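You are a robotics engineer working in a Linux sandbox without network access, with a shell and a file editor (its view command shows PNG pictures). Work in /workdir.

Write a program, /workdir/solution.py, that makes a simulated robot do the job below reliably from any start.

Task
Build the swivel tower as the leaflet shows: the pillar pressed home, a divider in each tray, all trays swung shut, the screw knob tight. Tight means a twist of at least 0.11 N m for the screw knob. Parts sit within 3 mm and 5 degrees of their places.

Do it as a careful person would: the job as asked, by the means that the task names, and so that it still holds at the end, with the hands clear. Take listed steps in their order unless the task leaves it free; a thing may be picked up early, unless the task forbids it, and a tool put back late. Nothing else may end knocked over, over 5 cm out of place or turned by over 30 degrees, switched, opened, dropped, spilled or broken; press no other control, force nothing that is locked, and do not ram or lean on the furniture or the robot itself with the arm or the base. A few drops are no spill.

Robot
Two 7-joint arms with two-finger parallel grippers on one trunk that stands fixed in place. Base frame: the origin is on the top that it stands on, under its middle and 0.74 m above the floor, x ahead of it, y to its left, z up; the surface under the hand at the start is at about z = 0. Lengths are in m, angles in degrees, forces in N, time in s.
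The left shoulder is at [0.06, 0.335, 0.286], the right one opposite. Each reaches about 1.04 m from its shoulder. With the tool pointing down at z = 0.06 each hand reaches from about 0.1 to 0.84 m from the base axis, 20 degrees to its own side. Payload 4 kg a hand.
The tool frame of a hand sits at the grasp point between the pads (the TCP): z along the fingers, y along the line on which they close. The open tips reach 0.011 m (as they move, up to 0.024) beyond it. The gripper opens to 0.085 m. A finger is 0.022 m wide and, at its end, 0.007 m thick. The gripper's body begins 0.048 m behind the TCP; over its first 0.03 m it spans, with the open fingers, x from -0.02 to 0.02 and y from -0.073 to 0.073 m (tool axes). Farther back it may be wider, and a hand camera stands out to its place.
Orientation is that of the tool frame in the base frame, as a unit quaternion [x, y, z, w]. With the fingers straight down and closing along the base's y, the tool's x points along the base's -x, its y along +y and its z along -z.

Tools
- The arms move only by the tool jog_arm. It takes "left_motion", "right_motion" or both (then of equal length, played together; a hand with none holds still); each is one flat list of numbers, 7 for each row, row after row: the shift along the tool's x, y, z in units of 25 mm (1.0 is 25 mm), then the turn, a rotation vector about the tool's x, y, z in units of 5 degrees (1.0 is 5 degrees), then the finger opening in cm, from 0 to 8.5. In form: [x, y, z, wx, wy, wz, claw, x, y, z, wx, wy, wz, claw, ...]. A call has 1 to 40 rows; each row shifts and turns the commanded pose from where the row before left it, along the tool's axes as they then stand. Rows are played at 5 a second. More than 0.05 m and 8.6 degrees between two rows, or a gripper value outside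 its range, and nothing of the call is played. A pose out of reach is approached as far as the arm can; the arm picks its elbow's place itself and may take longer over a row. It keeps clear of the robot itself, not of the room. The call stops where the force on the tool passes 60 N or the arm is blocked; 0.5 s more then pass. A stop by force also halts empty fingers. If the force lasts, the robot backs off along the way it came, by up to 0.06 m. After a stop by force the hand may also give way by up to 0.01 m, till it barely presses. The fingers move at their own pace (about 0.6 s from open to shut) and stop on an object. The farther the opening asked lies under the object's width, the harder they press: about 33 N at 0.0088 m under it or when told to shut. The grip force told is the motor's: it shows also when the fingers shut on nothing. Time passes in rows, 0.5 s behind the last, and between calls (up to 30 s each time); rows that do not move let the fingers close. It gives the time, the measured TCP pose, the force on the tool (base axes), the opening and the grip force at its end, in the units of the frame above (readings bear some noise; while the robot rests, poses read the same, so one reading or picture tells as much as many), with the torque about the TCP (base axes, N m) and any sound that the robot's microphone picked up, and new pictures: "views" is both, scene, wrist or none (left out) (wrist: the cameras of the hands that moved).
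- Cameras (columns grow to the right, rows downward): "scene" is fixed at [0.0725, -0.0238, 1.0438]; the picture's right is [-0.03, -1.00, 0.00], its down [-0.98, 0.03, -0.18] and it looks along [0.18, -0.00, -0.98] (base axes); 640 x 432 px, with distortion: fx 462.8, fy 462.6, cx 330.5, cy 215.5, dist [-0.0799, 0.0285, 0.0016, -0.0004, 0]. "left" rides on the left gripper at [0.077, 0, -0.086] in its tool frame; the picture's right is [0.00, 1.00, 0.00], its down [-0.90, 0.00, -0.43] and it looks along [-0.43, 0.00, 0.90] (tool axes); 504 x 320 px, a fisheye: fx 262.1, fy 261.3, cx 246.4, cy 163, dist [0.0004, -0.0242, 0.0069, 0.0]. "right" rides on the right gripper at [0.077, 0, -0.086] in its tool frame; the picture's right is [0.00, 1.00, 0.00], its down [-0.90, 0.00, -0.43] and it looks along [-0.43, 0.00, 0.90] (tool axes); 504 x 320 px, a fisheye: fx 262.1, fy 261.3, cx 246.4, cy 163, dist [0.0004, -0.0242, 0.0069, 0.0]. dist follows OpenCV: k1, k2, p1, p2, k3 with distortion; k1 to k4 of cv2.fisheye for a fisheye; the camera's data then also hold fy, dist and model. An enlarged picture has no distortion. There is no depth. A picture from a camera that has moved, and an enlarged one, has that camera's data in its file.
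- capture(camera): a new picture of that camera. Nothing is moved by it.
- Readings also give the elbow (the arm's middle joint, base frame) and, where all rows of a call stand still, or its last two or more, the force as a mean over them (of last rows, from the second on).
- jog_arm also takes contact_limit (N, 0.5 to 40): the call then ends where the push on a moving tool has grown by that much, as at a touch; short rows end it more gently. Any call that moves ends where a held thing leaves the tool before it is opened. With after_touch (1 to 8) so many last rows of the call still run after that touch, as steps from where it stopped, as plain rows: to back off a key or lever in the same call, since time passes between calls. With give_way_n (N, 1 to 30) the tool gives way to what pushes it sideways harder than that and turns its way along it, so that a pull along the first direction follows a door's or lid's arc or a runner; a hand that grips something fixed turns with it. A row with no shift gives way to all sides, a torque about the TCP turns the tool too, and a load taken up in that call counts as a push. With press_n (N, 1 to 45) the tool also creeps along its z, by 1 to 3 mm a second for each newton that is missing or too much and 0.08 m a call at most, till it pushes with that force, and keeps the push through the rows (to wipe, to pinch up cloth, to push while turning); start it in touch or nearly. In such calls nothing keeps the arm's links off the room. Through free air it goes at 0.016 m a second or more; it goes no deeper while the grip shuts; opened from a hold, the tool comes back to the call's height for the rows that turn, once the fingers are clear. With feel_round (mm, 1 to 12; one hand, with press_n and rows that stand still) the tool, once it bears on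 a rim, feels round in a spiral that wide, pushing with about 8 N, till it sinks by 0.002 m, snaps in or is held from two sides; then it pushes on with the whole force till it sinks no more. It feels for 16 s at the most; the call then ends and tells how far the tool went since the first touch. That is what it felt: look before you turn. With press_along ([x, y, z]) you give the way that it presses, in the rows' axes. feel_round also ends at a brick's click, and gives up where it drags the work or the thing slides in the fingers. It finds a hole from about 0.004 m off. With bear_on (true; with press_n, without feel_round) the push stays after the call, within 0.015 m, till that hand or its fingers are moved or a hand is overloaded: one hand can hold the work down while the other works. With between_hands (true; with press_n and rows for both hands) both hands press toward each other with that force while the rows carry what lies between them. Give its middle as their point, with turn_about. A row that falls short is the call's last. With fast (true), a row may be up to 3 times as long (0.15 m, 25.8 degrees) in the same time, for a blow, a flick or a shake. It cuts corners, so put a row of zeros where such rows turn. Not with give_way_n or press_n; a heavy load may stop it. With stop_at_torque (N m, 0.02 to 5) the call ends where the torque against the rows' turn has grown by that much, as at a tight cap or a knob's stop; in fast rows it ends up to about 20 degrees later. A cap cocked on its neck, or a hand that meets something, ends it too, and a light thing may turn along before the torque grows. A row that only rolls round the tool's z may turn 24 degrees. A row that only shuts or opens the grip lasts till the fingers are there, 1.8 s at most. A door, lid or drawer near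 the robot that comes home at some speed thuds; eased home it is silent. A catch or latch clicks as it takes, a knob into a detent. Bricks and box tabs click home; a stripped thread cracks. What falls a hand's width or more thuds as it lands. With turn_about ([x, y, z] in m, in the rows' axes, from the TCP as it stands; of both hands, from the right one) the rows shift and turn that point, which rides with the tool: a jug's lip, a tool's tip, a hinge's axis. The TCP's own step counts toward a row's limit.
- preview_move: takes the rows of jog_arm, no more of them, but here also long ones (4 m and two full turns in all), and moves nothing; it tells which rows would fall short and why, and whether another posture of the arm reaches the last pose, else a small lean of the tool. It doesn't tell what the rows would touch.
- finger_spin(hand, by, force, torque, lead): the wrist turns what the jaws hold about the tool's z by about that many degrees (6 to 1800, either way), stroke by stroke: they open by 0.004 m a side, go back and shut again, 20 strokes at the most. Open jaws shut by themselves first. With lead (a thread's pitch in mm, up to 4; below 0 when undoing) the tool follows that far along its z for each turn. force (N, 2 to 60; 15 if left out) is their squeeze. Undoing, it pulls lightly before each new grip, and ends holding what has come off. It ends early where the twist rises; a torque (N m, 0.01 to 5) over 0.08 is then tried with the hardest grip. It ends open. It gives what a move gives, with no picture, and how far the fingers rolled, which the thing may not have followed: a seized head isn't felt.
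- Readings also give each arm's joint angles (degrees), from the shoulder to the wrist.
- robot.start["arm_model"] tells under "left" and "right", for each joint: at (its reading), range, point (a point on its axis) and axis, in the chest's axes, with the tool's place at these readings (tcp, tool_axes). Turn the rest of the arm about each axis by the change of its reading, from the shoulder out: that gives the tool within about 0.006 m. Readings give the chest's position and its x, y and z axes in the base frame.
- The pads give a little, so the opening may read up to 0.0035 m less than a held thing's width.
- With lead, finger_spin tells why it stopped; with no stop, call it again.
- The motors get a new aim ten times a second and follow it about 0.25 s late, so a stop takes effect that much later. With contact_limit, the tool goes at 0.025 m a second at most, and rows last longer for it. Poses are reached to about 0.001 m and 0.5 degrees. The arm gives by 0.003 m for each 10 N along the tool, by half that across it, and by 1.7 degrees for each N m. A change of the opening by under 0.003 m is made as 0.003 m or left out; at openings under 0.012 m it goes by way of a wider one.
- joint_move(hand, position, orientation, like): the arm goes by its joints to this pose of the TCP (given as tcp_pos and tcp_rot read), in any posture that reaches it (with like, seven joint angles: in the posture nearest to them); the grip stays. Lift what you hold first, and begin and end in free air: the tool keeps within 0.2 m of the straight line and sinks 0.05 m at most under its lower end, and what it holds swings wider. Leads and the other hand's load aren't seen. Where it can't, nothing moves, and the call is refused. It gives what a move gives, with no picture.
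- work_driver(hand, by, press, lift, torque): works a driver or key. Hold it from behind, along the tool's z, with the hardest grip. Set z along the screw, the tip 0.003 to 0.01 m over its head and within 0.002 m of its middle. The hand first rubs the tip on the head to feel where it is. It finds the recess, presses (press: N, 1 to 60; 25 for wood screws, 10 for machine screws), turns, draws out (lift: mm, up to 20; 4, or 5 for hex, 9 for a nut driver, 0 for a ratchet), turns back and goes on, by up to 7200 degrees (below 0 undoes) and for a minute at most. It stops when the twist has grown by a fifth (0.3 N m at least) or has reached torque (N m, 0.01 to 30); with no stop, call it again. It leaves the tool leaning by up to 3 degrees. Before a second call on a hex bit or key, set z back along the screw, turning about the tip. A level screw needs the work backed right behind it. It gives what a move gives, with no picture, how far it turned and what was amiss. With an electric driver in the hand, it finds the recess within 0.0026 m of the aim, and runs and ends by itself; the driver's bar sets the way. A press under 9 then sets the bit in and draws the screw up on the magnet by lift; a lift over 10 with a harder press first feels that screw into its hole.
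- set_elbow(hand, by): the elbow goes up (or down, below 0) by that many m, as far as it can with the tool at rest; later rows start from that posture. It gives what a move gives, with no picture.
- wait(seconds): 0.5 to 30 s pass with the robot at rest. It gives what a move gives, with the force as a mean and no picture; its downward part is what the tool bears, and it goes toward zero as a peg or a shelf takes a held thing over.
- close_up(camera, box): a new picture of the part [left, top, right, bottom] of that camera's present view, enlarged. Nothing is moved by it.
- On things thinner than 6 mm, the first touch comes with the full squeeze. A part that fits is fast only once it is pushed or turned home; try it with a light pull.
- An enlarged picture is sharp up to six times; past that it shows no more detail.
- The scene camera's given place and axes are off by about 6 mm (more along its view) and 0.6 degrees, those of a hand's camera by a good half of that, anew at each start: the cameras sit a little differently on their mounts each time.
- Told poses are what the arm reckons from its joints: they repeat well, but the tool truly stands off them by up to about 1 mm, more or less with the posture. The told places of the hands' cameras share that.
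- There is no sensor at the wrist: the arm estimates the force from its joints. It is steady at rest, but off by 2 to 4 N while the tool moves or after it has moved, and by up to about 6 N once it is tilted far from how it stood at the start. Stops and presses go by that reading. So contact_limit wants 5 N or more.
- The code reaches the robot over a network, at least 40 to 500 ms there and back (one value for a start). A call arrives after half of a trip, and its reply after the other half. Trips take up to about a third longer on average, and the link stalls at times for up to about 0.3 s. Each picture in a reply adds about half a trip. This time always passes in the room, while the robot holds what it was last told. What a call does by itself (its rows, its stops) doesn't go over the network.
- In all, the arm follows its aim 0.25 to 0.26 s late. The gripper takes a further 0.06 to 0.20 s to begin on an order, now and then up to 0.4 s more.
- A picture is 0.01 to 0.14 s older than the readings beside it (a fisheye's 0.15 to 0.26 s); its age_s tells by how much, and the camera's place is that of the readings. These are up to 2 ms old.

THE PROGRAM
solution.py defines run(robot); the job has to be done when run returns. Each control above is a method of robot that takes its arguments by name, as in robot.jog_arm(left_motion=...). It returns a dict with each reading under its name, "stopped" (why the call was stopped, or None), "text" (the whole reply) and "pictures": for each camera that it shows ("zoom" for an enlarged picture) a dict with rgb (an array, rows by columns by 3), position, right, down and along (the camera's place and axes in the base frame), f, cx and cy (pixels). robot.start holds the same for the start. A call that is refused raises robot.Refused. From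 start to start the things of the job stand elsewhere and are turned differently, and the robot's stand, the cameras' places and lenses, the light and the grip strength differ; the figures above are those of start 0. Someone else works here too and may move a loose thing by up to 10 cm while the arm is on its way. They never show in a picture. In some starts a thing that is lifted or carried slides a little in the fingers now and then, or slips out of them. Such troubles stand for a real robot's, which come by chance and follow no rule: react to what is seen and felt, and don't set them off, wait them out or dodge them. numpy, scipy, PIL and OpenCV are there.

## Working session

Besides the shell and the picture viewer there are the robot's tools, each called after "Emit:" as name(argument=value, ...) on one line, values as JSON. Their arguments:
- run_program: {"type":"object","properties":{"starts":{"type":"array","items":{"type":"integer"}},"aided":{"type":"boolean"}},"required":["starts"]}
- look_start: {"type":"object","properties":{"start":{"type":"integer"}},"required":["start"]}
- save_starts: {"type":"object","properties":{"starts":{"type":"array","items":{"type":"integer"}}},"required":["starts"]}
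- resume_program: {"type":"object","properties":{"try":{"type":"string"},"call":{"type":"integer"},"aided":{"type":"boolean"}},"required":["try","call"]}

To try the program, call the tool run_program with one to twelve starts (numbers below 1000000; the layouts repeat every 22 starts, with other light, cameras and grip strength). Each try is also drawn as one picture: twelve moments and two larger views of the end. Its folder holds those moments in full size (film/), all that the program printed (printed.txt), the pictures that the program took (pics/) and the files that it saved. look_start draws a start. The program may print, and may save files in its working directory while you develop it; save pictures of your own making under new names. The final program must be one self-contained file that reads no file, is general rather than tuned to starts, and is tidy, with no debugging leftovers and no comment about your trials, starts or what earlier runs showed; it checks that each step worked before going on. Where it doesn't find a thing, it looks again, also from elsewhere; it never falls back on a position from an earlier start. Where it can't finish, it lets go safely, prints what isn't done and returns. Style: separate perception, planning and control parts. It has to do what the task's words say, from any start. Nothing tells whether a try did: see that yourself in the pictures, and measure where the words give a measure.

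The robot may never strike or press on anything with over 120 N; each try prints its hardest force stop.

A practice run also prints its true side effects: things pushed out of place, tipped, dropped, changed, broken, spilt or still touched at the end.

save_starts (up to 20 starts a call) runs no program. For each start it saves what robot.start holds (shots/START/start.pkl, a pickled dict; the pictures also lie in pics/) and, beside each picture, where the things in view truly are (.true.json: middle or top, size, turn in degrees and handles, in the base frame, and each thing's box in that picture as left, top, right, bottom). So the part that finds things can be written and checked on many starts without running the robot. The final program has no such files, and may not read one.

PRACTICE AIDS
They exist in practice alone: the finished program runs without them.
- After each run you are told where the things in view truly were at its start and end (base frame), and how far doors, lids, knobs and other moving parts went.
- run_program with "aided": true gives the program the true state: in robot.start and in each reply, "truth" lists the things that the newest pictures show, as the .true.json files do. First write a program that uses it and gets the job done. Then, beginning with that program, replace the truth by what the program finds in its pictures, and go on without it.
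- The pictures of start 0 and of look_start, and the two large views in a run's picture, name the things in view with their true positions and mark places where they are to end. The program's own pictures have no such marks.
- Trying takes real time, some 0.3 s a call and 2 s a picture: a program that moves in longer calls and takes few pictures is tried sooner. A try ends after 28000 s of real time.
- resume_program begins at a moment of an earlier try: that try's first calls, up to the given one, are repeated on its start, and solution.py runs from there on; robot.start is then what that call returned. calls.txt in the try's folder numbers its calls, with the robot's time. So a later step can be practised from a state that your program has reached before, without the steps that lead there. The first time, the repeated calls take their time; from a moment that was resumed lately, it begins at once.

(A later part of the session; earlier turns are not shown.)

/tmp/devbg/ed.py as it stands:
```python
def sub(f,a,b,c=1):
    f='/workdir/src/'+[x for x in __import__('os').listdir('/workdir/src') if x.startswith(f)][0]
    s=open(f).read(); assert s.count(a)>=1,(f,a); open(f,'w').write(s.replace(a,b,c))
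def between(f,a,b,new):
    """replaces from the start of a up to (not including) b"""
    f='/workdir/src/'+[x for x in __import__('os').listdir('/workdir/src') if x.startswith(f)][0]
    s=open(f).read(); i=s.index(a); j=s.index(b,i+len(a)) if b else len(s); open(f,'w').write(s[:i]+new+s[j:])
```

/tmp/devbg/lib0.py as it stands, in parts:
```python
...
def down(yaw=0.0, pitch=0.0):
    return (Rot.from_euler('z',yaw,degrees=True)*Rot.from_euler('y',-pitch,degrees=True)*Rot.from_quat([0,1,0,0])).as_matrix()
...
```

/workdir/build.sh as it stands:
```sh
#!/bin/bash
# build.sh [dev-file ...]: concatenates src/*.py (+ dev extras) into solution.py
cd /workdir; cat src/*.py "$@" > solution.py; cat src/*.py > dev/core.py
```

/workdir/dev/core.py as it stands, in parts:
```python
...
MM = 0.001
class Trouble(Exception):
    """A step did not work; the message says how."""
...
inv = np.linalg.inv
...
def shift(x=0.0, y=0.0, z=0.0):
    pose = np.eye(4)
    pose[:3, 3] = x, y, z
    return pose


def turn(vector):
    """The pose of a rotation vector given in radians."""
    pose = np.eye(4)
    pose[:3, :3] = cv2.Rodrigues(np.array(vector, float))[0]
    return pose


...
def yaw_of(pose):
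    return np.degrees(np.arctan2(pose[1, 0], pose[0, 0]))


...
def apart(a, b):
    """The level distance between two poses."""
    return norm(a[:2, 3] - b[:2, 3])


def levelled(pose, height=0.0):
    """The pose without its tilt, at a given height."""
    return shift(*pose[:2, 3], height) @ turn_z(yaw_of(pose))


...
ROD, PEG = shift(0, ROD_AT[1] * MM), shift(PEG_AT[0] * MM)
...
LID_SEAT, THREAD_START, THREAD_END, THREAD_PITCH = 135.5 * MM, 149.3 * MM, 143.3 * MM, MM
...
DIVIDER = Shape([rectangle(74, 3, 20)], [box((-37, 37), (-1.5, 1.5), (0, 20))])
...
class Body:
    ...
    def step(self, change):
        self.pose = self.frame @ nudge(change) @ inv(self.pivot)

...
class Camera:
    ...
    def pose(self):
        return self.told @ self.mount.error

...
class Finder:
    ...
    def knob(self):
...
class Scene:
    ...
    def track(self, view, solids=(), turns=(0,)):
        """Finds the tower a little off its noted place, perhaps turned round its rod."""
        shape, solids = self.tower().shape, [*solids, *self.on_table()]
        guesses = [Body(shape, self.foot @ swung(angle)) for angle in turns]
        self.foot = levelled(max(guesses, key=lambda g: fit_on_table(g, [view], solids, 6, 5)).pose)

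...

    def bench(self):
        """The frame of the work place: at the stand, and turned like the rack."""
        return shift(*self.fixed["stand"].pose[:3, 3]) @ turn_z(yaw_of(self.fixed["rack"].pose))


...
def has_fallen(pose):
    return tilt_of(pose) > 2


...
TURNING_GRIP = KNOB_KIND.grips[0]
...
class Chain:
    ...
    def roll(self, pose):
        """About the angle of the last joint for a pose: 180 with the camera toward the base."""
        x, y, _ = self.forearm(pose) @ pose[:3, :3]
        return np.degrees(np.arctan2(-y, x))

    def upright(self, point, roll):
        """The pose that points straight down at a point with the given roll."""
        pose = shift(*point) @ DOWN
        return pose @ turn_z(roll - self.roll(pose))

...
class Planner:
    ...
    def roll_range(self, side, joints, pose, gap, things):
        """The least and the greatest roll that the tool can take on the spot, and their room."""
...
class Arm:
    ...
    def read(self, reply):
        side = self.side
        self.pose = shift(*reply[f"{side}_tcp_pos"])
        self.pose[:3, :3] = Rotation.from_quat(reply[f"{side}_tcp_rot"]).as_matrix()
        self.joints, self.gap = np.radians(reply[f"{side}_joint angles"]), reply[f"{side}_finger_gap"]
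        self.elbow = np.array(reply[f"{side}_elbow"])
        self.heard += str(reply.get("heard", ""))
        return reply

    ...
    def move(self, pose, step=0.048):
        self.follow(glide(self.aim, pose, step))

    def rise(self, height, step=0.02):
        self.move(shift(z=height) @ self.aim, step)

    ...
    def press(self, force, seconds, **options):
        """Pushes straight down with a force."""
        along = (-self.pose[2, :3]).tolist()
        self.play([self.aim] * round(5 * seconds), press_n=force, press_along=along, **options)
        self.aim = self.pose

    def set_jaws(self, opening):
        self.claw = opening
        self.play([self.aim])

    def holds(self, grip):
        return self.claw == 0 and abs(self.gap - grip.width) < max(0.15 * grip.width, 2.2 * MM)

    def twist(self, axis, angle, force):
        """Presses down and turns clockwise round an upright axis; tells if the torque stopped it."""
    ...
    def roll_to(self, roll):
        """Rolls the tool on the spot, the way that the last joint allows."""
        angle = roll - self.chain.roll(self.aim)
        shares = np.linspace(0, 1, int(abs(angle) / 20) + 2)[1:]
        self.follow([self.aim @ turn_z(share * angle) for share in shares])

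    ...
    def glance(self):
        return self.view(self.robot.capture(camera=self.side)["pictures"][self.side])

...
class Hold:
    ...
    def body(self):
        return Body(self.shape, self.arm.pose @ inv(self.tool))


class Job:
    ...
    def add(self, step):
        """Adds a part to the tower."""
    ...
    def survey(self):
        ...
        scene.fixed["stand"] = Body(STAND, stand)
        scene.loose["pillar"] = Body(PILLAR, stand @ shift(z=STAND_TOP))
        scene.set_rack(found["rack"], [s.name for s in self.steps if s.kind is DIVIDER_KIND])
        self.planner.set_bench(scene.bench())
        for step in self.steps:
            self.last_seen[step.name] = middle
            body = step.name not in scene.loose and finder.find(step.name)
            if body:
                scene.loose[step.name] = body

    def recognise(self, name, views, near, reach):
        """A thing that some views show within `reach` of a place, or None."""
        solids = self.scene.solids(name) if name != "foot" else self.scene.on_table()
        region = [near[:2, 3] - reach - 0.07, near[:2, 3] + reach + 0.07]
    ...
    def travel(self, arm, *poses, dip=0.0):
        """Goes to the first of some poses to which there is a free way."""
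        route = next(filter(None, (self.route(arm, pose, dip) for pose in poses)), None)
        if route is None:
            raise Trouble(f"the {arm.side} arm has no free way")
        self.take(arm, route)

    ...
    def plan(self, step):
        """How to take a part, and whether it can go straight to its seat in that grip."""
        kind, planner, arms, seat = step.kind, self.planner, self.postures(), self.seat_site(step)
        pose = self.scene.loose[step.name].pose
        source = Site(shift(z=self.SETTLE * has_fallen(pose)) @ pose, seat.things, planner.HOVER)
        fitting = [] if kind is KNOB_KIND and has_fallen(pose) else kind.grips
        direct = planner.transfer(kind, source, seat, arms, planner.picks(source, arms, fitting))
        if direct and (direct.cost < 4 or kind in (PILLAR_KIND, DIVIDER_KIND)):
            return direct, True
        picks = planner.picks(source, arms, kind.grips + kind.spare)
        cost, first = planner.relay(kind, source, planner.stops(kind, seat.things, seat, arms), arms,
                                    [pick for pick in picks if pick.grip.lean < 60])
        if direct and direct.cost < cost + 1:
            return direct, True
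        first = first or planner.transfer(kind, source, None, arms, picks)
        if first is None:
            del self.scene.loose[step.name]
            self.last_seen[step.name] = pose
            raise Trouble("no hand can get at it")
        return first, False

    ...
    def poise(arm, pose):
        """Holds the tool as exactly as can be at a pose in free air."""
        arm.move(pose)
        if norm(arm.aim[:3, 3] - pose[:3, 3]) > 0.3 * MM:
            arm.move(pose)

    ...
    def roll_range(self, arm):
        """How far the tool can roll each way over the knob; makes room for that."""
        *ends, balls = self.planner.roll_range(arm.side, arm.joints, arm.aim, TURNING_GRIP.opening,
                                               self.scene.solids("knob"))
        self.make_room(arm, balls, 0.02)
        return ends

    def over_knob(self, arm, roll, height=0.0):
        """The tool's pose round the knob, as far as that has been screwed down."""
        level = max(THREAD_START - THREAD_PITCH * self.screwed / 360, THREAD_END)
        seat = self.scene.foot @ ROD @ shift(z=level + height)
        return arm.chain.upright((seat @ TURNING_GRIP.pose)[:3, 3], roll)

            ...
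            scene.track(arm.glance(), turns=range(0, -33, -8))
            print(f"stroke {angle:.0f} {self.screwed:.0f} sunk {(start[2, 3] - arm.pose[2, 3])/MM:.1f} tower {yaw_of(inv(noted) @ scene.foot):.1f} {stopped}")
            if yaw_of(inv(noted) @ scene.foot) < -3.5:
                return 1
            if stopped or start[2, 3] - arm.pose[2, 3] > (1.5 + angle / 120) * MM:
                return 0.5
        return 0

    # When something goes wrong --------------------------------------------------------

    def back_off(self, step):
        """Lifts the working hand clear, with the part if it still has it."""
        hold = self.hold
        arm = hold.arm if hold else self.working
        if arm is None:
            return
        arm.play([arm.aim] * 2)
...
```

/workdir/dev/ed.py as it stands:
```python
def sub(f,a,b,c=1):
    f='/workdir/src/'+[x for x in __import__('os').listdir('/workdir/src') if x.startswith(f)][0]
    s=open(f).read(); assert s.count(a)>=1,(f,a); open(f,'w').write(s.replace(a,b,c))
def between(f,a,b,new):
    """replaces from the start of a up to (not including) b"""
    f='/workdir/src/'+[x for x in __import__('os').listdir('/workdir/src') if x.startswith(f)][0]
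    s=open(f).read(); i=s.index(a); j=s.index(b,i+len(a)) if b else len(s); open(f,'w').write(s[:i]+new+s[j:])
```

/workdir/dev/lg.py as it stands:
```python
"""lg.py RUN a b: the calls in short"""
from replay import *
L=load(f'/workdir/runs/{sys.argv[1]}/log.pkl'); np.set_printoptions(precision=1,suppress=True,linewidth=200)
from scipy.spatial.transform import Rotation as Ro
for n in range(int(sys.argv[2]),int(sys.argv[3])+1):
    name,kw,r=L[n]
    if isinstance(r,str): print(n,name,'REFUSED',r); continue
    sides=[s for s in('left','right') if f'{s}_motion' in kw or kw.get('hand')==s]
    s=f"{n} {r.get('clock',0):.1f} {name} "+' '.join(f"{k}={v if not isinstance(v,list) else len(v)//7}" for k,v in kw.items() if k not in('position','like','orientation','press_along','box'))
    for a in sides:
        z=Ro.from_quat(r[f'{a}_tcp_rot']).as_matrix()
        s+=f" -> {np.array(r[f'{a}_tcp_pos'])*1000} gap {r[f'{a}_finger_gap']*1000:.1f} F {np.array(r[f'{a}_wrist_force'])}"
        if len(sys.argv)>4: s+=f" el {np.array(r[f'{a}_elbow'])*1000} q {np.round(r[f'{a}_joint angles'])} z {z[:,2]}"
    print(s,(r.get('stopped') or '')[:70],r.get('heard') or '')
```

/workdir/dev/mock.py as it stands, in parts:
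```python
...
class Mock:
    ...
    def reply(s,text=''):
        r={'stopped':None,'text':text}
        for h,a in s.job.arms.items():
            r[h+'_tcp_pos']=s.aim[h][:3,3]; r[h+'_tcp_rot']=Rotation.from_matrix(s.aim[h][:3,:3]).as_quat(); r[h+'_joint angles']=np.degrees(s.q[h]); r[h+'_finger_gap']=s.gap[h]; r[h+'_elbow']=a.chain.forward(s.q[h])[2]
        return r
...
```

```bash
cd /workdir/dev; cat tr.py | head -50; (OMP_NUM_THREADS=1 timeout 500 python3 tr.py 027_start27 100 50 > /tmp/t27.txt 2>&1 &) ; OMP_NUM_THREADS=1 python3 lg.py 027_start27 50 100 | cut -c1-190; sleep 100; cut -c1-200 /tmp/t27.txt
```

```text
"""tr.py RUN [upto]: replays a run and traces the job's main steps"""
from replay import *; import replay as R
run=sys.argv[1]; upto=int(sys.argv[2]) if len(sys.argv)>2 else None; frm=int(sys.argv[3]) if len(sys.argv)>3 else 0
mod=R.module; st={}
def module(path):
    m=mod(path)
    def P(p): return f"({p[0,3]*1000:.0f},{p[1,3]*1000:.0f},{p[2,3]*1000:.0f}) y{m.yaw_of(p):.0f} t{m.tilt_of(p):.0f}"
    def wrap(cls,name,show):
        f=getattr(cls,name)
        def g(s,*a,**k):
            if cls is m.Job: st['job']=s
            r=f(s,*a,**k); n=st['job'].robot.n
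            if n>=frm: print(f'[{n}] {name}',show(s,r,*a))
            return r
        setattr(cls,name,g)
    wrap(m.Job,'survey',lambda s,r:[P(s.scene.foot),*[f'{k[-12:]} {P(b.pose)}' for k,b in {**s.scene.fixed,**s.scene.loose}.items()]])
    wrap(m.Job,'plan',lambda s,r,step:f"{step.name} {r[0].side} direct {r[1]} cost {r[0].cost:.1f} lean {r[0].grip.lean:.0f}")
    wrap(m.Job,'look_again',lambda s,r,arm,step:f"{r} {step.name in s.scene.loose and P(s.scene.loose[step.name].pose)}")
    wrap(m.Job,'note',lambda s,r,step,b:f"{step.name} {P(b.pose)} built {step.name in s.scene.built}")
    wrap(m.Job,'set_down',lambda s,r,step,p:P(s.scene.loose[step.name].pose))
    wrap(m.Job,'hand_over',lambda s,r,step,w:w.side)
    wrap(m.Scene,'strays',lambda s,r,name,shape,views,*a:f"{P(a[-3])} {a[-2]} {[P(b.pose) for b in r]}")
    return m
R.module=module
m,job,robot,ev=replay(run,upto,hooks=())
50 0.0 close_up camera=left  
51 122.2 jog_arm left_motion=15 -> [ 468.6 -134.8  104.3] gap 13.9 F [ 0.9  0.1 -0.2]  
52 0.0 close_up camera=left  
53 124.3 jog_arm left_motion=2 -> [ 467.9 -132.7   66.7] gap 13.9 F [ 0.3 -0.1  0. ]  
54 126.3 jog_arm left_motion=5 contact_limit=7 -> [ 467.5 -133.5   43.9] gap 13.9 F [ 0.7  0.1 -0.5]  
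55 127.9 jog_arm left_motion=1 -> [ 467.5 -133.5   44.1] gap 3.2 F [ 0.7  0.  -0.2]  
56 129.9 jog_arm left_motion=4 contact_limit=7 -> [ 468.4 -133.6   60.1] gap 0.0 F [ 1.4  0.5 -0.8] stopped in row 4 (left hand): the held thing left the tool; the comman 
57 131.2 jog_arm left_motion=2 -> [ 468.3 -133.6   60. ] gap 0.0 F [ 1.3  0.6 -0.7]  
58 132.4 jog_arm left_motion=1 -> [ 468.3 -133.6   60. ] gap 12.0 F [ 1.3  0.6 -0.9]  
59 134.6 jog_arm left_motion=6 contact_limit=7 -> [ 468.2 -133.8   90.4] gap 12.0 F [ 1.1  0.4 -0.3]  
60 136.1 jog_arm left_motion=3 -> [ 468.5 -133.5  110.1] gap 12.0 F [ 0.6  0.3 -0.5]  
61 138.4 jog_arm left_motion=6 -> [ 439.8 -133.7  320.1] gap 12.0 F [ 0.3  0.1 -0.5]  
62 0.0 close_up camera=left  
63 142.9 jog_arm left_motion=15 -> [ 440.8 -133.5  319.5] gap 12.0 F [0.9 0.3 0. ]  
64 0.0 close_up camera=left  
65 147.4 jog_arm left_motion=15 -> [ 440.2 -133.4  320.3] gap 12.0 F [0.7 0.6 1.2]  
66 0.0 close_up camera=left  
67 171.8 jog_arm left_motion=8 -> [416.7 201.  320. ] gap 12.0 F [ 0.6  0.9 -0.5]  
68 176.4 jog_arm right_motion=18 -> [ 440.4 -140.6  317.1] gap 24.8 F [ 1.6 -0.2 -1.2]  
69 0.0 close_up camera=right  
70 181.1 jog_arm right_motion=15 -> [ 440.5 -141.1  320.1] gap 24.8 F [ 0.9 -0.1  0.5]  
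71 0.0 close_up camera=right  
72 185.6 jog_arm right_motion=15 -> [ 439.7 -140.8  319.7] gap 24.8 F [ 1.1 -0.6  0.3]  
73 0.0 close_up camera=right  
74 214.0 jog_arm right_motion=7 -> [ 510.8 -142.9   98. ] gap 31.6 F [-0.1  0.3  1.4]  
75 0.0 close_up camera=right  
76 216.0 jog_arm right_motion=2 -> [ 511.1 -141.2   62.5] gap 31.6 F [0.3 0.3 0.7]  
77 217.8 jog_arm right_motion=5 contact_limit=7 -> [ 512.  -141.7   53.1] gap 31.6 F [-0.6  0.3  2. ] stopped in row 5 (right hand): the force on the tool changed by as muc 
78 219.1 jog_arm right_motion=2 -> [ 511.3 -141.2   53.1] gap 31.6 F [-0.3  1.   1.5]  
79 220.2 jog_arm right_motion=1 -> [ 511.2 -141.2   53.1] gap 31.6 F [0.  1.  1.9]  
80 222.5 jog_arm right_motion=7 contact_limit=7 -> [ 511.2 -141.6   83. ] gap 31.6 F [ 0.1 -0.2 -1.5]  
81 224.0 jog_arm right_motion=3 -> [ 511.1 -141.8  102.7] gap 31.6 F [ 0.   0.5 -0.6]  
82 229.0 jog_arm right_motion=2 -> [ 511.1 -141.9  102.5] gap 31.6 F [-0.3  0.5 -0.6]  
83 230.2 jog_arm right_motion=1 -> [ 511.1 -141.9  102.5] gap 31.6 F [-0.1  0.5 -0.7]  
84 232.3 jog_arm right_motion=6 contact_limit=7 -> [ 510.8 -142.5  133.3] gap 31.6 F [ 0.5 -0.7 -1.6]  
85 233.7 jog_arm right_motion=3 -> [ 510.3 -142.5  152.8] gap 31.6 F [ 0.4 -0.3 -1. ]  
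86 236.0 jog_arm right_motion=7 -> [ 439.5 -131.7  320.1] gap 31.6 F [ 0.6 -1.1 -1.2]  
87 0.0 close_up camera=right  
88 240.5 jog_arm right_motion=15 -> [ 439.7 -131.6  319.9] gap 31.6 F [-0.3  1.2 -0.2]  
89 0.0 close_up camera=right  
90 245.1 jog_arm right_motion=15 -> [ 439.5 -131.7  319.6] gap 31.6 F [ 1.1 -0.8  0. ]  
91 0.0 close_up camera=right  
92 259.1 jog_arm right_motion=2 -> [ 438.9 -142.2  319.3] gap 31.6 F [ 0.3  1.  -1.6]  
93 0.0 close_up camera=right  
94 263.6 jog_arm right_motion=15 -> [ 439.7 -142.   319.6] gap 31.6 F [-0.1  0.3 -0.4]  
95 0.0 close_up camera=right  
96 268.2 jog_arm right_motion=15 -> [ 439.6 -142.1  320. ] gap 31.6 F [0.6 0.3 1.5]  
97 0.0 close_up camera=right  
98 282.4 jog_arm right_motion=2 -> [ 439.5 -142.1  320. ] gap 31.6 F [0.5 0.2 1.5]  
99 283.6 jog_arm right_motion=1 -> [ 439.5 -142.1  320. ] gap 31.6 F [0.5 0.  1.4]  
100 284.9 jog_arm right_motion=2 -> [ 439.5 -132.6  319.9] gap 31.6 F [-0.8 -0.8  1.7]  
[50] note blue tray (287,23,15) y-99 t0 built True
[50] plan divider of the blue tray left direct True cost 1.2 lean 30
[52] look_again True (480,-133,8) y-0 t0
[56] divider of the blue tray: the left arm fell short: stopped in row 4 (left hand): the held thing left the tool; the commanded pose is now the measured one
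[66] strays (480,-134,0) y0 t0 0.12 ['(480,-131,16) y-0 t88']
[73] strays (480,-141,16) y-0 t88 0.08 ['(480,-132,16) y-0 t90']
[73] note divider of the blue tray (480,-132,16) y-0 t90 built False
[73] plan divider of the blue tray right direct False cost 3.6 lean 90
[75] look_again True (480,-131,17) y-0 t90
[77] divider of the blue tray: the fingers met something on their way
[81] divider of the blue tray: no hand can get at it
[91] strays (480,-131,0) y0 t0 0.12 ['(480,-132,16) y-0 t89']
[97] strays (480,-142,16) y-0 t89 0.08 ['(480,-132,16) y-0 t89']
[97] note divider of the blue tray (480,-132,16) y-0 t89 built False
[97] divider of the blue tray: no hand can get at it
end
```

```bash
cd /workdir/dev; cat > e1.py <<'E'
from ed import *
sub('30','''    def bench(self):
''','''    def pass_over(self, name):
        """Leaves a divider till last, as all are alike; tells whether another took its turn."""
        names = [name] + [other for other, body in self.loose.items()
                          if other != name and body.shape is self.loose[name].shape is DIVIDER]
        bodies = [self.loose[other] for other in names]
        self.loose.update(zip(names, bodies[1:] + bodies[:1]))
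        return len(names) > 1

    def bench(self):
''')
sub('60','''            del self.scene.loose[step.name]
            self.last_seen[step.name] = pose
            raise Trouble("no hand can get at it")''','''            if not self.scene.pass_over(step.name):
                del self.scene.loose[step.name]
                self.last_seen[step.name] = pose
            raise Trouble("no hand can get at it")''')
sub('60','''            scene.loose[step.name] = body

    def look_again''','''            scene.loose[step.name] = body
            if has_fallen(body.pose) and apart(body.pose, scene.foot) > 0.14:
                scene.pass_over(step.name)    # there will be more room round it later

    def look_again''')
sub('50','''        self.elbow = np.array(reply[f"{side}_elbow"])
''','''        self.elbow, self.squeeze = np.array(reply[f"{side}_elbow"]), reply[f"{side}_grasp_force"]
''')
between('60','    def over_knob','    # When something goes wrong','''    def over_knob(self, arm, axis, roll, height=0.0):
        """The tool's pose round the knob, as far as that has been screwed down."""
        level = max(THREAD_START - THREAD_PITCH * self.screwed / 360, THREAD_END)
        return arm.chain.upright((axis @ shift(z=level + height) @ TURNING_GRIP.pose)[:3, 3], roll)

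    def tighten(self, step):
        """Screws the knob down until the tower gives way, or the fingers slip in two grips.

        The hand keeps turning round one axis, so that its strokes do not walk the tower along.
        """
        if step.name not in self.scene.built:
            self.add(step)
        arm, axis, firm = self.working, levelled(self.scene.foot @ ROD), 0
        arm.claw = TURNING_GRIP.opening
        self.travel(arm, *(self.over_knob(arm, axis, roll, 0.03) for roll in (0, -60, 60)), dip=0.03)
        arm.move(self.over_knob(arm, axis, arm.chain.roll(arm.aim), 6 * MM))
        first, last = self.roll_range(arm)
        while firm < 1:
            if self.screwed > 1.6 * self.THREAD_ANGLE or last - first < 40:
                raise Trouble("it does not get tight")
            if apart(axis, self.scene.foot @ ROD) > 3.5 * MM:
                axis = levelled(self.scene.foot @ ROD)
            arm.roll_to(first)
            self.poise(arm, self.over_knob(arm, axis, first))
            arm.set_jaws(0)
            if arm.gap < 12 * MM:
                del self.scene.built[step.name]
                self.screwed = 0.0
            if not arm.holds(TURNING_GRIP):
                raise Trouble(f"the fingers closed to {arm.gap / MM:.1f} mm")
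            sign = self.stroke(arm, last)
            firm = sign and firm + sign
            arm.set_jaws(TURNING_GRIP.width + 12 * MM)
            arm.rise(9 * MM)

    def stroke(self, arm, last):
        """Turns the knob up to a roll, by small steps near the thread's end.

        The hand presses down with half of what the pads can bear, so that neither the tower nor
        the fingers give way before the twist is well over what is asked for.  Gives 1 if the
        tower turned all the same, and a half if in a small step the fingers slipped and sank or
        the wrist felt a hard twist, which may have other causes than a tight knob.
        """
        scene, force = self.scene, float(np.clip(0.37 * arm.squeeze, 7, 12))
        arm.press(force, 1.2)
        while (room := last - arm.chain.roll(arm.pose)) > 12:
            to_go = self.THREAD_ANGLE - 50 - self.screwed
            angle, start, noted = min(room, max(to_go, 14)), arm.pose, scene.foot
            stopped = arm.twist(levelled(start), angle, force)
            self.screwed += arm.chain.roll(arm.pose) - arm.chain.roll(start)
            scene.track(arm.glance(), turns=range(0, -33, -8))
            print(f"stroke {angle:.0f} {self.screwed:.0f} F {force:.0f} sunk {(start[2, 3] - arm.pose[2, 3])/MM:.1f} tower {yaw_of(inv(noted) @ scene.foot):.1f} {stopped}")
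            if yaw_of(inv(noted) @ scene.foot) < -3 - angle / 20:
                return 1
            if stopped or start[2, 3] - arm.pose[2, 3] > (1.4 + angle / 120) * MM:
                return 0.5 * (to_go < 14)
        return 0

''')
E
PYTHONPATH=. python3 e1.py; cd ..; ./build.sh; cd dev; (OMP_NUM_THREADS=1 timeout 560 python3 tr.py 027_start29 175 > /tmp/t29.txt 2>&1 &) ; OMP_NUM_THREADS=1 timeout 560 python3 tr.py 027_start60 260 > /tmp/t60.txt 2>&1; grep -v "note\|survey" /tmp/t29.txt | cut -c1-170;  grep -v "survey" /tmp/t60.txt | cut -c1-170
```

```text
[9] plan pillar left direct True cost 0.0 lean 0
[13] look_again True (475,-130,4) y0 t0
[29] plan blue tray left direct True cost 1.0 lean 0
[32] look_again True (254,-203,1) y-176 t0
[34] blue tray: the fingers met something on their way
[38] plan blue tray left direct True cost 1.4 lean 0
[40] look_again True (255,-203,1) y-176 t0
[58] plan divider of the blue tray right direct True cost 2.7 lean 6
[61] look_again True (481,-234,8) y-0 t0
[79] plan green tray right direct True cost 0.5 lean 0
[82] look_again True (174,212,1) y67 t0
[103] plan divider of the green tray right direct True cost 2.6 lean 6
[105] look_again True (480,-260,8) y-0 t0
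[122] plan yellow tray right direct True cost 0.4 lean 0
[124] look_again True (373,-177,1) y4 t0
[126] yellow tray: the fingers met something on their way
[130] plan yellow tray left direct True cost 0.4 lean 0
[133] look_again True (372,-177,1) y4 t0
[151] plan divider of the yellow tray right direct True cost 2.5 lean 6
[154] look_again True (480,-286,8) y-0 t0
[172] plan orange tray right direct True cost 0.1 lean 0
[175] look_again True (194,80,1) y70 t0
end
[9] plan pillar right direct True cost 0.4 lean 0
[13] look_again True (474,-230,5) y-0 t0
[29] note pillar (197,-167,16) y39 t0 built True
[29] plan blue tray left direct True cost 2.1 lean 0
[32] look_again True (226,-362,2) y91 t0
[47] blue tray: its sleeve caught on the rod
[63] note blue tray (247,-196,16) y-32 t0 built True
[63] plan divider of the blue tray right direct True cost 4.1 lean 6
[66] look_again True (480,-333,8) y-0 t0
[84] note divider of the blue tray (245,-195,18) y-34 t0 built True
[84] plan green tray left direct True cost 1.4 lean 12
[87] look_again True (211,117,1) y-94 t0
[91] green tray: the left arm fell short: stopped in row 4 (left hand): the held thing left the tool; the commanded pose is now the measured one
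[103] strays (212,117,0) y0 t0 0.12 ['(211,117,0) y-96 t0']
[109] strays (216,116,12) y-96 t0 0.08 ['(211,117,0) y-96 t0']
[109] note green tray (211,117,0) y-96 t0 built False
[109] plan green tray left direct True cost 1.4 lean 12
[112] look_again False (304,102,0) y-104 t0
[112] plan green tray left direct True cost 1.1 lean 0
[114] look_again True (303,102,1) y-104 t0
[132] note green tray (244,-194,40) y-34 t0 built True
[132] plan divider of the green tray right direct True cost 3.2 lean 6
[135] look_again True (480,-360,8) y-0 t0
[147] set_down (296,-10,0) y-0 t0
[147] divider of the green tray: its place is out of reach with this grip
[151] plan divider of the green tray right direct True cost 0.9 lean 24
[153] look_again True (295,-10,0) y-1 t0
[170] note divider of the green tray (244,-194,41) y-35 t0 built True
[170] plan yellow tray right direct True cost 1.9 lean 0
[172] look_again True (346,-358,1) y-165 t0
[190] note yellow tray (244,-195,64) y-34 t0 built True
[190] plan divider of the yellow tray right direct True cost 2.6 lean 6
[192] look_again True (480,-385,8) y-0 t0
[209] note divider of the yellow tray (244,-194,66) y-35 t0 built True
[209] plan orange tray left direct True cost 0.3 lean 0
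[212] look_again True (178,-0,1) y-83 t0
[214] orange tray: the fingers met something on their way
[218] plan orange tray left direct True cost 0.6 lean 0
[220] look_again True (177,-1,1) y-83 t0
[239] note orange tray (245,-195,88) y-34 t0 built True
[239] plan divider of the orange tray right direct True cost 0.8 lean 0
[242] look_again True (480,-412,8) y-0 t0
[259] note divider of the orange tray (244,-194,90) y-35 t0 built True
[259] plan red tray right direct True cost 0.5 lean 0
end
```

```bash
cd /workdir; ls; ls src dev | head -100; wc -l src/*; cat build.sh
```

```text
build.sh
dev
pics
runs
shots
solution.py
src
start0
dev:
al.py
cal003.pkl
cases.py
core.py
d1.py
d2.py
d3.py
d4.py
d5.py
data
dcases.py
dv.py
e1.py
ed.py
exp_collect.py
exp_drop.py
exp_knob.py
exp_pix.py
exp_rescue.py
heap.py
hv.py
kin.py
kn.py
layouts.py
lf.py
lg.py
lib0.py
lib1.py
m0.png
m12.png
m18.png
m6.png
mksurvey.py
mock.py
mock2.py
mockall.sh
mont.py
o1.txt
o2.txt
pa.py
r1.py
r10.py
r2.py
r3.py
r4.py
r5.py
r6.py
r7.py
r8.py
r9.py
rec.py
rect.py
replay.py
resume.sh
rs.py
rs1.py
rs2.py
rs3.py
rs4.py
rs5.py
rs6.py
show.py
snap.py
snap_015_start0_274.pkl
snap_024_start41_55.pkl
sp.py
src_base1
src_base2
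src_before_rescue
src_before_rewire
src_before_strays
src_strays_wired
st.py
st2.py
st3.py
st4.py
st5.py
st6.py
st7.py
surv.py
sv.py
sv2.py
t1.py
t10.py
t11.py
t12.py
t13.py
t14.py
t15.py
t16.py
t17.py
t18.py
t19.py
t2.py
t20.py
t21.py
t22.py
t23.py
t24.py
    27 src/00_head.py
   157 src/10_geometry.py
   283 src/20_shapes.py
   885 src/30_perception.py
   736 src/40_planning.py
   169 src/50_control.py
   689 src/60_job.py
  2946 total
#!/bin/bash
# build.sh [dev-file ...]: concatenates src/*.py (+ dev extras) into solution.py
cd /workdir; cat src/*.py "$@" > solution.py; cat src/*.py > dev/core.py
```

```bash
cd /workdir; cat src/00_head* src/10_geometry* src/20_shapes*
```

```text
"""Builds the swivel tower: pillar, five trays with a divider each, lid and screw knob.

The file has five parts: geometry, the shapes of the parts and of the hand, perception
(outlines fitted to pictures), planning (grips and arm routes), control (the robot's calls),
and then the job that ties them together.  Lengths are in metres and angles in degrees.
"""
import colorsys
import contextlib
import functools
import itertools
import operator
from dataclasses import dataclass, field, replace

import cv2
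import numpy as np
from scipy.spatial.distance import cdist
from scipy.spatial.transform import Rotation

MM = 0.001


class Trouble(Exception):
    """A step did not work; the message says how."""


class Defeat(Exception):
    """The job cannot be finished; the message says why."""


# ======================================================================================
# Geometry
# ======================================================================================

inv = np.linalg.inv
norm = np.linalg.norm


def shift(x=0.0, y=0.0, z=0.0):
    pose = np.eye(4)
    pose[:3, 3] = x, y, z
    return pose


def turn(vector):
    """The pose of a rotation vector given in radians."""
    pose = np.eye(4)
    pose[:3, :3] = cv2.Rodrigues(np.array(vector, float))[0]
    return pose


def turn_x(angle):
    return turn([np.radians(angle), 0, 0])


def turn_y(angle):
    return turn([0, np.radians(angle), 0])


def turn_z(angle):
    return turn([0, 0, np.radians(angle)])


def rotation_vector(pose):
    return Rotation.from_matrix(pose[:3, :3]).as_rotvec()


def nudge(step):
    """The pose of a small step: three shifts and a rotation vector."""
    return shift(*step[:3]) @ turn(step[3:])


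def step_between(start, end):
    change = inv(start) @ end
    return np.r_[change[:3, 3], rotation_vector(change)]


def place(pose, points):
    return np.asarray(points, float) @ pose[:3, :3].T + pose[:3, 3]


def yaw_of(pose):
    return np.degrees(np.arctan2(pose[1, 0], pose[0, 0]))


def tilt_of(pose):
    return np.degrees(np.arccos(np.clip(pose[2, 2], -1, 1)))


def wrap(angle):
    return (angle + 180) % 360 - 180


def apart(a, b):
    """The level distance between two poses."""
    return norm(a[:2, 3] - b[:2, 3])


def levelled(pose, height=0.0):
    """The pose without its tilt, at a given height."""
    return shift(*pose[:2, 3], height) @ turn_z(yaw_of(pose))


def unit(vectors):
    return vectors / (norm(vectors, axis=-1, keepdims=True) + 1e-12)


DOWN = turn_y(180)


@dataclass
class Solid:
    """A box, or a cylinder or tube along its own z, round the origin of `pose`."""
    pose: np.ndarray
    half: np.ndarray
    round: bool = False
    bore: float = 0.0

    def moved(self, pose):
        return Solid(pose @ self.pose, self.half, self.round, self.bore)

    def local(self, points):
        return (points - self.pose[:3, 3]) @ self.pose[:3, :3]

    def distance(self, points):
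        """Signed distances of points from the surface."""
        p = self.local(points)
        out = abs(p) - self.half
        if self.round:
            radius = np.hypot(p[..., 0], p[..., 1])
            aside = np.maximum(radius - self.half[0], self.bore - radius if self.bore else -1)
            out = np.stack([aside, out[..., 2]], -1)
        return norm(np.maximum(out, 0), axis=-1) + np.minimum(out.max(-1), 0)

    def hides(self, eye, points, depth=1.5 * MM):
        """Whether the sight line to each point runs through more than `depth` of the solid."""
        start = self.local(eye)
        ray = self.local(points) - start + 1e-12
        low, high = (-self.half - start) / ray, (self.half - start) / ray
        enter = np.maximum(np.minimum(low, high).max(-1), 0)
        leave = np.minimum(np.maximum(low, high).min(-1), 1)

        def within(radius):
            a, b = (ray[..., :2] ** 2).sum(-1), ray[..., :2] @ start[:2]
            root = np.sqrt(np.maximum(b * b - a * (start[:2] @ start[:2] - radius ** 2), 0))
            return np.clip((root - b) / a, enter, leave) - np.clip((-root - b) / a, enter, leave)

        share = within(self.half[0]) if self.round else leave - enter
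        if self.bore:
            share -= within(self.bore)
        return share * norm(ray, axis=-1) > depth

    def surface(self, spacing):
        """Points spread over the surface."""
        ticks = [np.linspace(-1, 1, int(np.ceil(2 * h / spacing)) + 1) for h in self.half]
        grid = np.stack(np.meshgrid(*ticks), -1).reshape(-1, 3)
        grid = grid[abs(grid).max(1) == 1]
        if self.round:
            grid[:, :2] = unit(grid[:, :2]) * abs(grid[:, :2]).max(1, keepdims=True)
        return place(self.pose, grid * self.half)


def box(x, y, z):
    """A box from its three spans in millimetres."""
    spans = np.array([x, y, z], float) * MM
    return Solid(shift(*spans.mean(1)), abs(spans[:, 1] - spans[:, 0]) / 2)


def cylinder(radius, z, at=(0, 0), bore=0):
    """An upright cylinder or tube, in millimetres."""
    half = np.array([radius, radius, abs(z[1] - z[0]) / 2]) * MM
    return Solid(shift(at[0] * MM, at[1] * MM, np.mean(z) * MM), half, True, bore * MM)


def bar(start, end, width, thickness):
    """A box between two (y, z) points that is `width` wide along x, in millimetres."""
    start, end = np.array(start, float), np.array(end, float)
    angle = np.degrees(np.arctan2(*(end - start)[::-1]))
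    half = np.array([width, norm(end - start), thickness]) / 2 * MM
    return Solid(shift(0, *(start + end) / 2 * MM) @ turn_x(angle), half)


def clearance(points, solids):
    """The least distance between points and solids."""
    return min((solid.distance(points).min() for solid in solids), default=1.0)


# ======================================================================================
# Shapes of the parts and of the hand (in millimetres)
#
# Foot, trays, dividers and lid share one frame: the origin is under the middle of a tray,
# y points to the rod and -x to the pillar.
# ======================================================================================

ROD_AT, PEG_AT = (0, 52), (-49.5, 0)
ROD, PEG = shift(0, ROD_AT[1] * MM), shift(PEG_AT[0] * MM)
FOOT_TOP, TRAY_HEIGHT, TRAY_FLOOR = 15 * MM, 24 * MM, 3 * MM
ROD_SHOULDER, STUD_TOP, PEG_TOP, STAND_TOP = 140 * MM, 152 * MM, 29 * MM, 4 * MM
LID_SEAT, THREAD_START, THREAD_END, THREAD_PITCH = 135.5 * MM, 149.3 * MM, 143.3 * MM, MM
TRAY_HUES = {"blue tray": 220, "green tray": 135, "yellow tray": 47, "orange tray": 23,
             "red tray": 1}


def swung(angle, height=0.0):
    """The pose in the tower of a tray that is swung open by an angle."""
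    return shift(z=height) @ ROD @ turn_z(angle) @ inv(ROD)


def arc(radius, z, at=(0, 0), span=(0, 360), white=0, spacing=4):
    """Edge samples (point, direction, white) along a level circle.

    `white` is 1 where the inner side is the whiter one, -1 for the outer side, 0 if unknown.
    """
    length = np.radians(span[1] - span[0])
    count = max(int(np.ceil(length * radius / spacing)), int(np.ceil(length * 2.5)))
    angle = np.radians(span[0]) + (np.arange(count) + 0.5) * length / count
    c, s, one = np.cos(angle), np.sin(angle), np.ones(count)
    points = np.stack([at[0] + radius * c, at[1] + radius * s, z * one], 1) * MM
    return np.c_[points, -s, c, 0 * one, white * one]


def line(start, end, white=0, spacing=4):
    """Edge samples along a line; `white` is 1 where its left side is the whiter one."""
    start, end = np.array(start, float), np.array(end, float)
    count = int(np.ceil(norm(end - start) / spacing))
    points = start + ((np.arange(count) + 0.5) / count)[:, None] * (end - start)
    return np.c_[points * MM, np.tile(np.r_[unit(end - start), white], (count, 1))]


def polygon(corners, white=0, spacing=4):
    return np.vstack([line(*ends, white, spacing) for ends in zip(corners, corners[1:])])


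def rectangle(width, length, z, at=(0, 0), corner=0, white=0):
    """Edge samples round a level rectangle with rounded corners."""
    x, y = width / 2 - corner, length / 2 - corner
    centres = np.array([(x, y), (-x, y), (-x, -y), (x, -y)]) + at
    edges = []
    for k, out in enumerate(np.array([(0, 1), (-1, 0), (0, -1), (1, 0)]) * corner):
        edges.append(line([*centres[k] + out, z], [*centres[(k + 1) % 4] + out, z], white))
        if corner:
            edges.append(arc(corner, z, centres[k], (90 * k, 90 * k + 90), white))
    return np.vstack(edges)


@dataclass
class Post:
    """A bare upright cylinder, which shows as two lines."""
    radius: float
    span: tuple
    at: tuple = (0, 0)
    spacing: float = 4

    def samples(self, eye):
        toward = eye[:2] / MM - self.at
        lean = np.arccos(self.radius / max(norm(toward), self.radius))
        angles = np.arctan2(toward[1], toward[0]) + np.array([lean, -lean])
        sides = np.array(self.at) + self.radius * np.c_[np.cos(angles), np.sin(angles)]
        return np.vstack([line([*side, self.span[0]], [*side, self.span[1]], 0, self.spacing)
                          for side in sides])


@dataclass
class Cap:
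    """A short upright cylinder with rounded edges, which shows as one closed curve."""
    radius: float
    span: tuple
    rounding: float

    def samples(self, eye):
        ring = arc(self.radius - self.rounding, np.mean(self.span), spacing=1.5)
        points, out = ring[:, :3], unit(ring[:, :3] * [1, 1, 0])
        sight = unit(eye - points)
        normal = unit(out * sight[:, 2:] - np.outer((out * sight).sum(1), [0, 0, 1]))
        normal *= np.sign(sight[:, 2:])
        rise = np.sign(normal[:, 2]) * (np.ptp(self.span) / 2 - self.rounding)
        points = points + (np.outer(rise, [0, 0, 1]) + normal * self.rounding) * MM
        return np.c_[points, np.cross(sight, normal), ring[:, 6]]


class Dome(Cap):
    """The upper edge of a cap alone."""

    def samples(self, eye):
        samples = super().samples(eye)
        return samples[samples[:, 2] > np.mean(self.span) * MM]


@dataclass(eq=False)
class Shape:
    """What a part looks like and the room that it takes."""
    edges: list                                  # sharp edges, as arrays of samples
    solids: list
    curved: list = field(default_factory=list)   # posts, caps and pieces

    def samples(self, eye):
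        """All edge samples as seen from `eye`, a point in the shape's frame."""
        return np.vstack([*self.edges, *(surface.samples(eye) for surface in self.curved)])

    def marks(self):
        """The shape less its first outline, the round middle that matches at any turn."""
        return Shape(self.edges[1:], self.solids, self.curved)

    def skin(self):
        """A few points that span the shape."""
        return np.vstack([solid.surface(0.025) for solid in self.solids])

    def middle(self):
        skin = self.skin()
        return shift(*(skin.min(0) + skin.max(0)) / 2)

    def extended(self, edges=(), curved=()):
        return Shape([*self.edges, *edges], self.solids, [*self.curved, *curved])


@dataclass
class Piece:
    """The outline of a shape that sits at a pose within another shape."""
    shape: Shape
    pose: np.ndarray

    def samples(self, eye):
        samples = self.shape.samples(place(inv(self.pose), eye))
        return np.c_[place(self.pose, samples[:, :3]), samples[:, 3:6] @ self.pose[:3, :3].T,
                     samples[:, 6]]


FOOT_MIDDLE = (-6.5, 8.5)
FOOT_OUTLINE = rectangle(124, 126, 15, FOOT_MIDDLE, corner=14.5)
FOOT = Shape(
    [FOOT_OUTLINE, arc(2, 152, ROD_AT, spacing=1.5), arc(3.2, 29, PEG_AT, spacing=2)],
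    [box((-68.5, 55.5), (-54.5, 71.5), (0, 15)), cylinder(5, (15, 140), ROD_AT),
     cylinder(3, (140, 151), ROD_AT), cylinder(4, (15, 28), PEG_AT)],
    [Post(5, (18, 137), ROD_AT), Post(3, (142, 150), ROD_AT), Post(4.3, (16, 26), PEG_AT)])

TRAY_RIM = np.vstack([arc(41, 24, span=(105, 435), white=1), arc(37.8, 24, white=-1)])
TRAY_SLEEVE = np.vstack([arc(9.55, 24, ROD_AT, (-50, 230), white=1, spacing=2),
                         arc(5.4, 24, ROD_AT, white=-1, spacing=2)])
HANDLE = Piece(Shape([arc(4.6, 43, spacing=1.5), arc(4.6, 46.7, spacing=1.5)], [],
                     [Post(4.6, (43.3, 46.4), spacing=0.8)]), shift(z=12 * MM) @ turn_x(90))
RIM = Shape([TRAY_RIM], [])
TRAY = Shape([TRAY_RIM, TRAY_SLEEVE],
             [cylinder(41, (0, 24), bore=37.7), cylinder(41, (0, 3)),
              cylinder(9.5, (0, 24), ROD_AT), cylinder(4.5, (41, 48.5)).moved(HANDLE.pose)],
             [HANDLE])


CREST_AT, CREST_PITCH, CREST_COUNT = 0.94, 3.885, 19    # the middle crest of a divider's flute


def flute(x):
    """How far the wave of corrugated card lies from the middle of a divider's top edge."""
    return -1.2 * np.cos(np.pi * (x - CREST_AT) / CREST_PITCH)


DIVIDER = Shape([rectangle(74, 3, 20)], [box((-37, 37), (-1.5, 1.5), (0, 20))])

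SLOT_LINES = np.vstack([line((-37, y, 28), (37, y, 28)) for y in range(-52, 53, 26)])
SLOTS = [shift(0, y * MM, 8 * MM) for y in range(52, -53, -26)]
RACK = Shape([rectangle(90, 128, 14, white=1)], [box((-45, 45), (-64, 64), (0, 14))])

STAND_OUTLINE = rectangle(40, 40, 4)
STAND = Shape([STAND_OUTLINE], [box((-20, 20), (-20, 20), (0, 4)), cylinder(4, (4, 18))])

PILLAR = Shape(
    [arc(8, 120.5, spacing=2), arc(2.6, 129, spacing=2), arc(8, 0.3, spacing=1.5)],
    [cylinder(8, (0, 120.5)), cylinder(4, (120.5, 128))],
    [Post(8, (2, 119)), Post(4, (121, 126))])


def lid_ears(z):
    return [arc(12.5, z, ROD_AT, (-5, 185), spacing=2), arc(5.4, z, ROD_AT, spacing=2),
            arc(11, z, PEG_AT, (85, 275), spacing=2), arc(4.6, z, PEG_AT, spacing=2)]


LID_DISC = np.vstack([arc(42, 7, span=(112, 157)), arc(42, 7, span=(203, 428))])
LID = Shape([LID_DISC, *lid_ears(7), arc(8.6, 24)],
            [cylinder(42, (0, 7)), cylinder(12.5, (3, 7), ROD_AT), cylinder(11, (3, 7), PEG_AT),
             cylinder(8.5, (7, 24))])

KNOB = Shape([], [cylinder(13, (10, 19)), cylinder(9, (0, 21))], [Cap(14, (6.5, 21), 3)])


@dataclass
class Looks:
    """How a part looks from any side."""
    shape: Shape
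    patches: np.ndarray    # samples just under the surfaces that have the part's colour
    spin: float            # the least turn about its z that leaves it the same
    twins: tuple = ()      # other poses in which it looks nearly the same
    voids: tuple = ()      # samples of where its straight edges must have ended


class Face:
    """The outline of that white face of a divider which is turned toward the eye."""

    def samples(self, eye):
        side = np.copysign(1, eye[1])
        corners = (37, 20), (-37, 20), (-37, 2), (-35, 0), (35, 0), (37, 2), (37, 20)
        return polygon([(x, 1.5 * side, z) for x, z in corners], -side, 2)


LOOKS = {
    PILLAR: Looks(PILLAR.extended([arc(4, 120.5, spacing=2)]),
                  np.vstack([*(arc(7.7, z) for z in range(20, 101, 20)), arc(6, 0.2), arc(6, 120.3)]), 0,
                  [shift(z=120.5 * MM) @ turn_x(180)]),
    TRAY: Looks(TRAY.extended([arc(41, 0, span=(105, 435)), arc(5.4, 0, ROD_AT, spacing=2),
                               arc(9.5, 0, ROD_AT, (-50, 230), spacing=2)],
                              [Post(41, (0, 24)), Post(9.5, (0, 24), ROD_AT)]),
                np.vstack([arc(18, 2.7, spacing=1), arc(18, 0.3, spacing=1), arc(40.7, 12)]), 360,
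                [turn_z(angle) for angle in range(20, 360, 20)]),
    DIVIDER: Looks(Shape([], DIVIDER.solids, [Face()]),
                   np.vstack([line((-30, y, 10), (30, y, 10)) for y in (1.1, -1.1)]), 180,
                   [shift(z=20 * MM) @ turn_y(180)],
                   [line((42 * end, 0, z), (54 * end, 0, z)) for end in (1, -1) for z in (0, 20)]),
    LID: Looks(LID.extended([arc(42, 0), *lid_ears(3)], [Post(8.5, (8, 23))]),
               np.vstack([arc(26, 6.8), arc(26, 0.2)]), 360),
    KNOB: Looks(Shape([arc(9, 0, spacing=1.5), arc(14, 8, spacing=1.5)],
                      [cylinder(13.5, (8, 19.5)), cylinder(11.3, (5.8, 21)), cylinder(9, (0, 6))],
                      [Dome(14, (8, 21), 3), Post(14, (8.5, 17.5), spacing=1.5),
                       Post(9, (0.5, 3.5), spacing=1.5)]),
                np.vstack([arc(13.2, 14), arc(9, 20.8), arc(7, 0.2)]), 0,
                [shift(z=10.5 * MM) @ turn_z(yaw) @ turn_y(tilt) @ shift(z=-10.5 * MM)
                 for tilt, count in ((45, 8), (90, 12), (135, 8), (180, 1))
                 for yaw in np.arange(count) * 360 / count])}


def finger_reach(gap):
    """How far the finger tips stand beyond the TCP at an opening."""
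    return (np.sqrt(57.15 ** 2 - (gap / MM / 2 - 5.5) ** 2) - 33.2) * MM


def pad_outline(gap):
    """The edges of both pads that the hand's camera sees, in the tool frame."""
    tip, edges = finger_reach(gap) / MM - 0.4, []
    for inner, outer in np.outer((1, -1), gap / MM / 2 + np.array([0, 8.3])):
        corners = [(-10.1, inner, tip - 35.1), (-10.1, inner, tip), (9.3, inner, tip),
                   (9.3, outer, tip), (9.3, outer, tip - 35.1), (9.3, inner, tip - 35.1)]
        edges.append(polygon(corners, spacing=1.5))
    return Shape(edges, [])


def finger_solids(gap):
    """The parts of both fingers that go down round a thing, in the tool frame."""
    inner, tip = gap / MM / 2, finger_reach(gap) / MM
    return [box((-11, 11), (side * inner, side * (inner + thickness)), span)
            for side in (1, -1)
            for thickness, span in ((6.5, (tip - 7, tip)), (12.5, (tip - 44, tip - 7)))]


def hand_solids(gap):
    """The gripper behind its fingers, with the camera and the wrist, in the tool frame."""
    inner, tip = gap / MM / 2, finger_reach(gap) / MM
    knuckle = 57 + 10 * gap / 0.085
    solids = [box((-30, 30), (-42, 42), (-105, -68)), cylinder(40, (-290, -105)),
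              box((-57, -31), (-17, 17), (-125, -87)), box((62, 100), (-14, 14), (-120, -93)),
              box((30, 82), (-48, 48), (-176, -140))]
    for side in (1, -1):
        joint = (side * (inner + 8), tip - 44)
        solids += [bar(joint, (side * 13, -78), 39, 12),
                   bar((side * (inner + 14), tip - 40), (side * knuckle, -62), 27, 14),
                   bar((side * (knuckle + 4), -58), (side * 32, -92), 27, 16)]
    return solids


def hand_at(pose, gap):
    """The solids of a whole hand."""
    return [solid.moved(pose) for solid in hand_solids(gap) + finger_solids(gap)]
```

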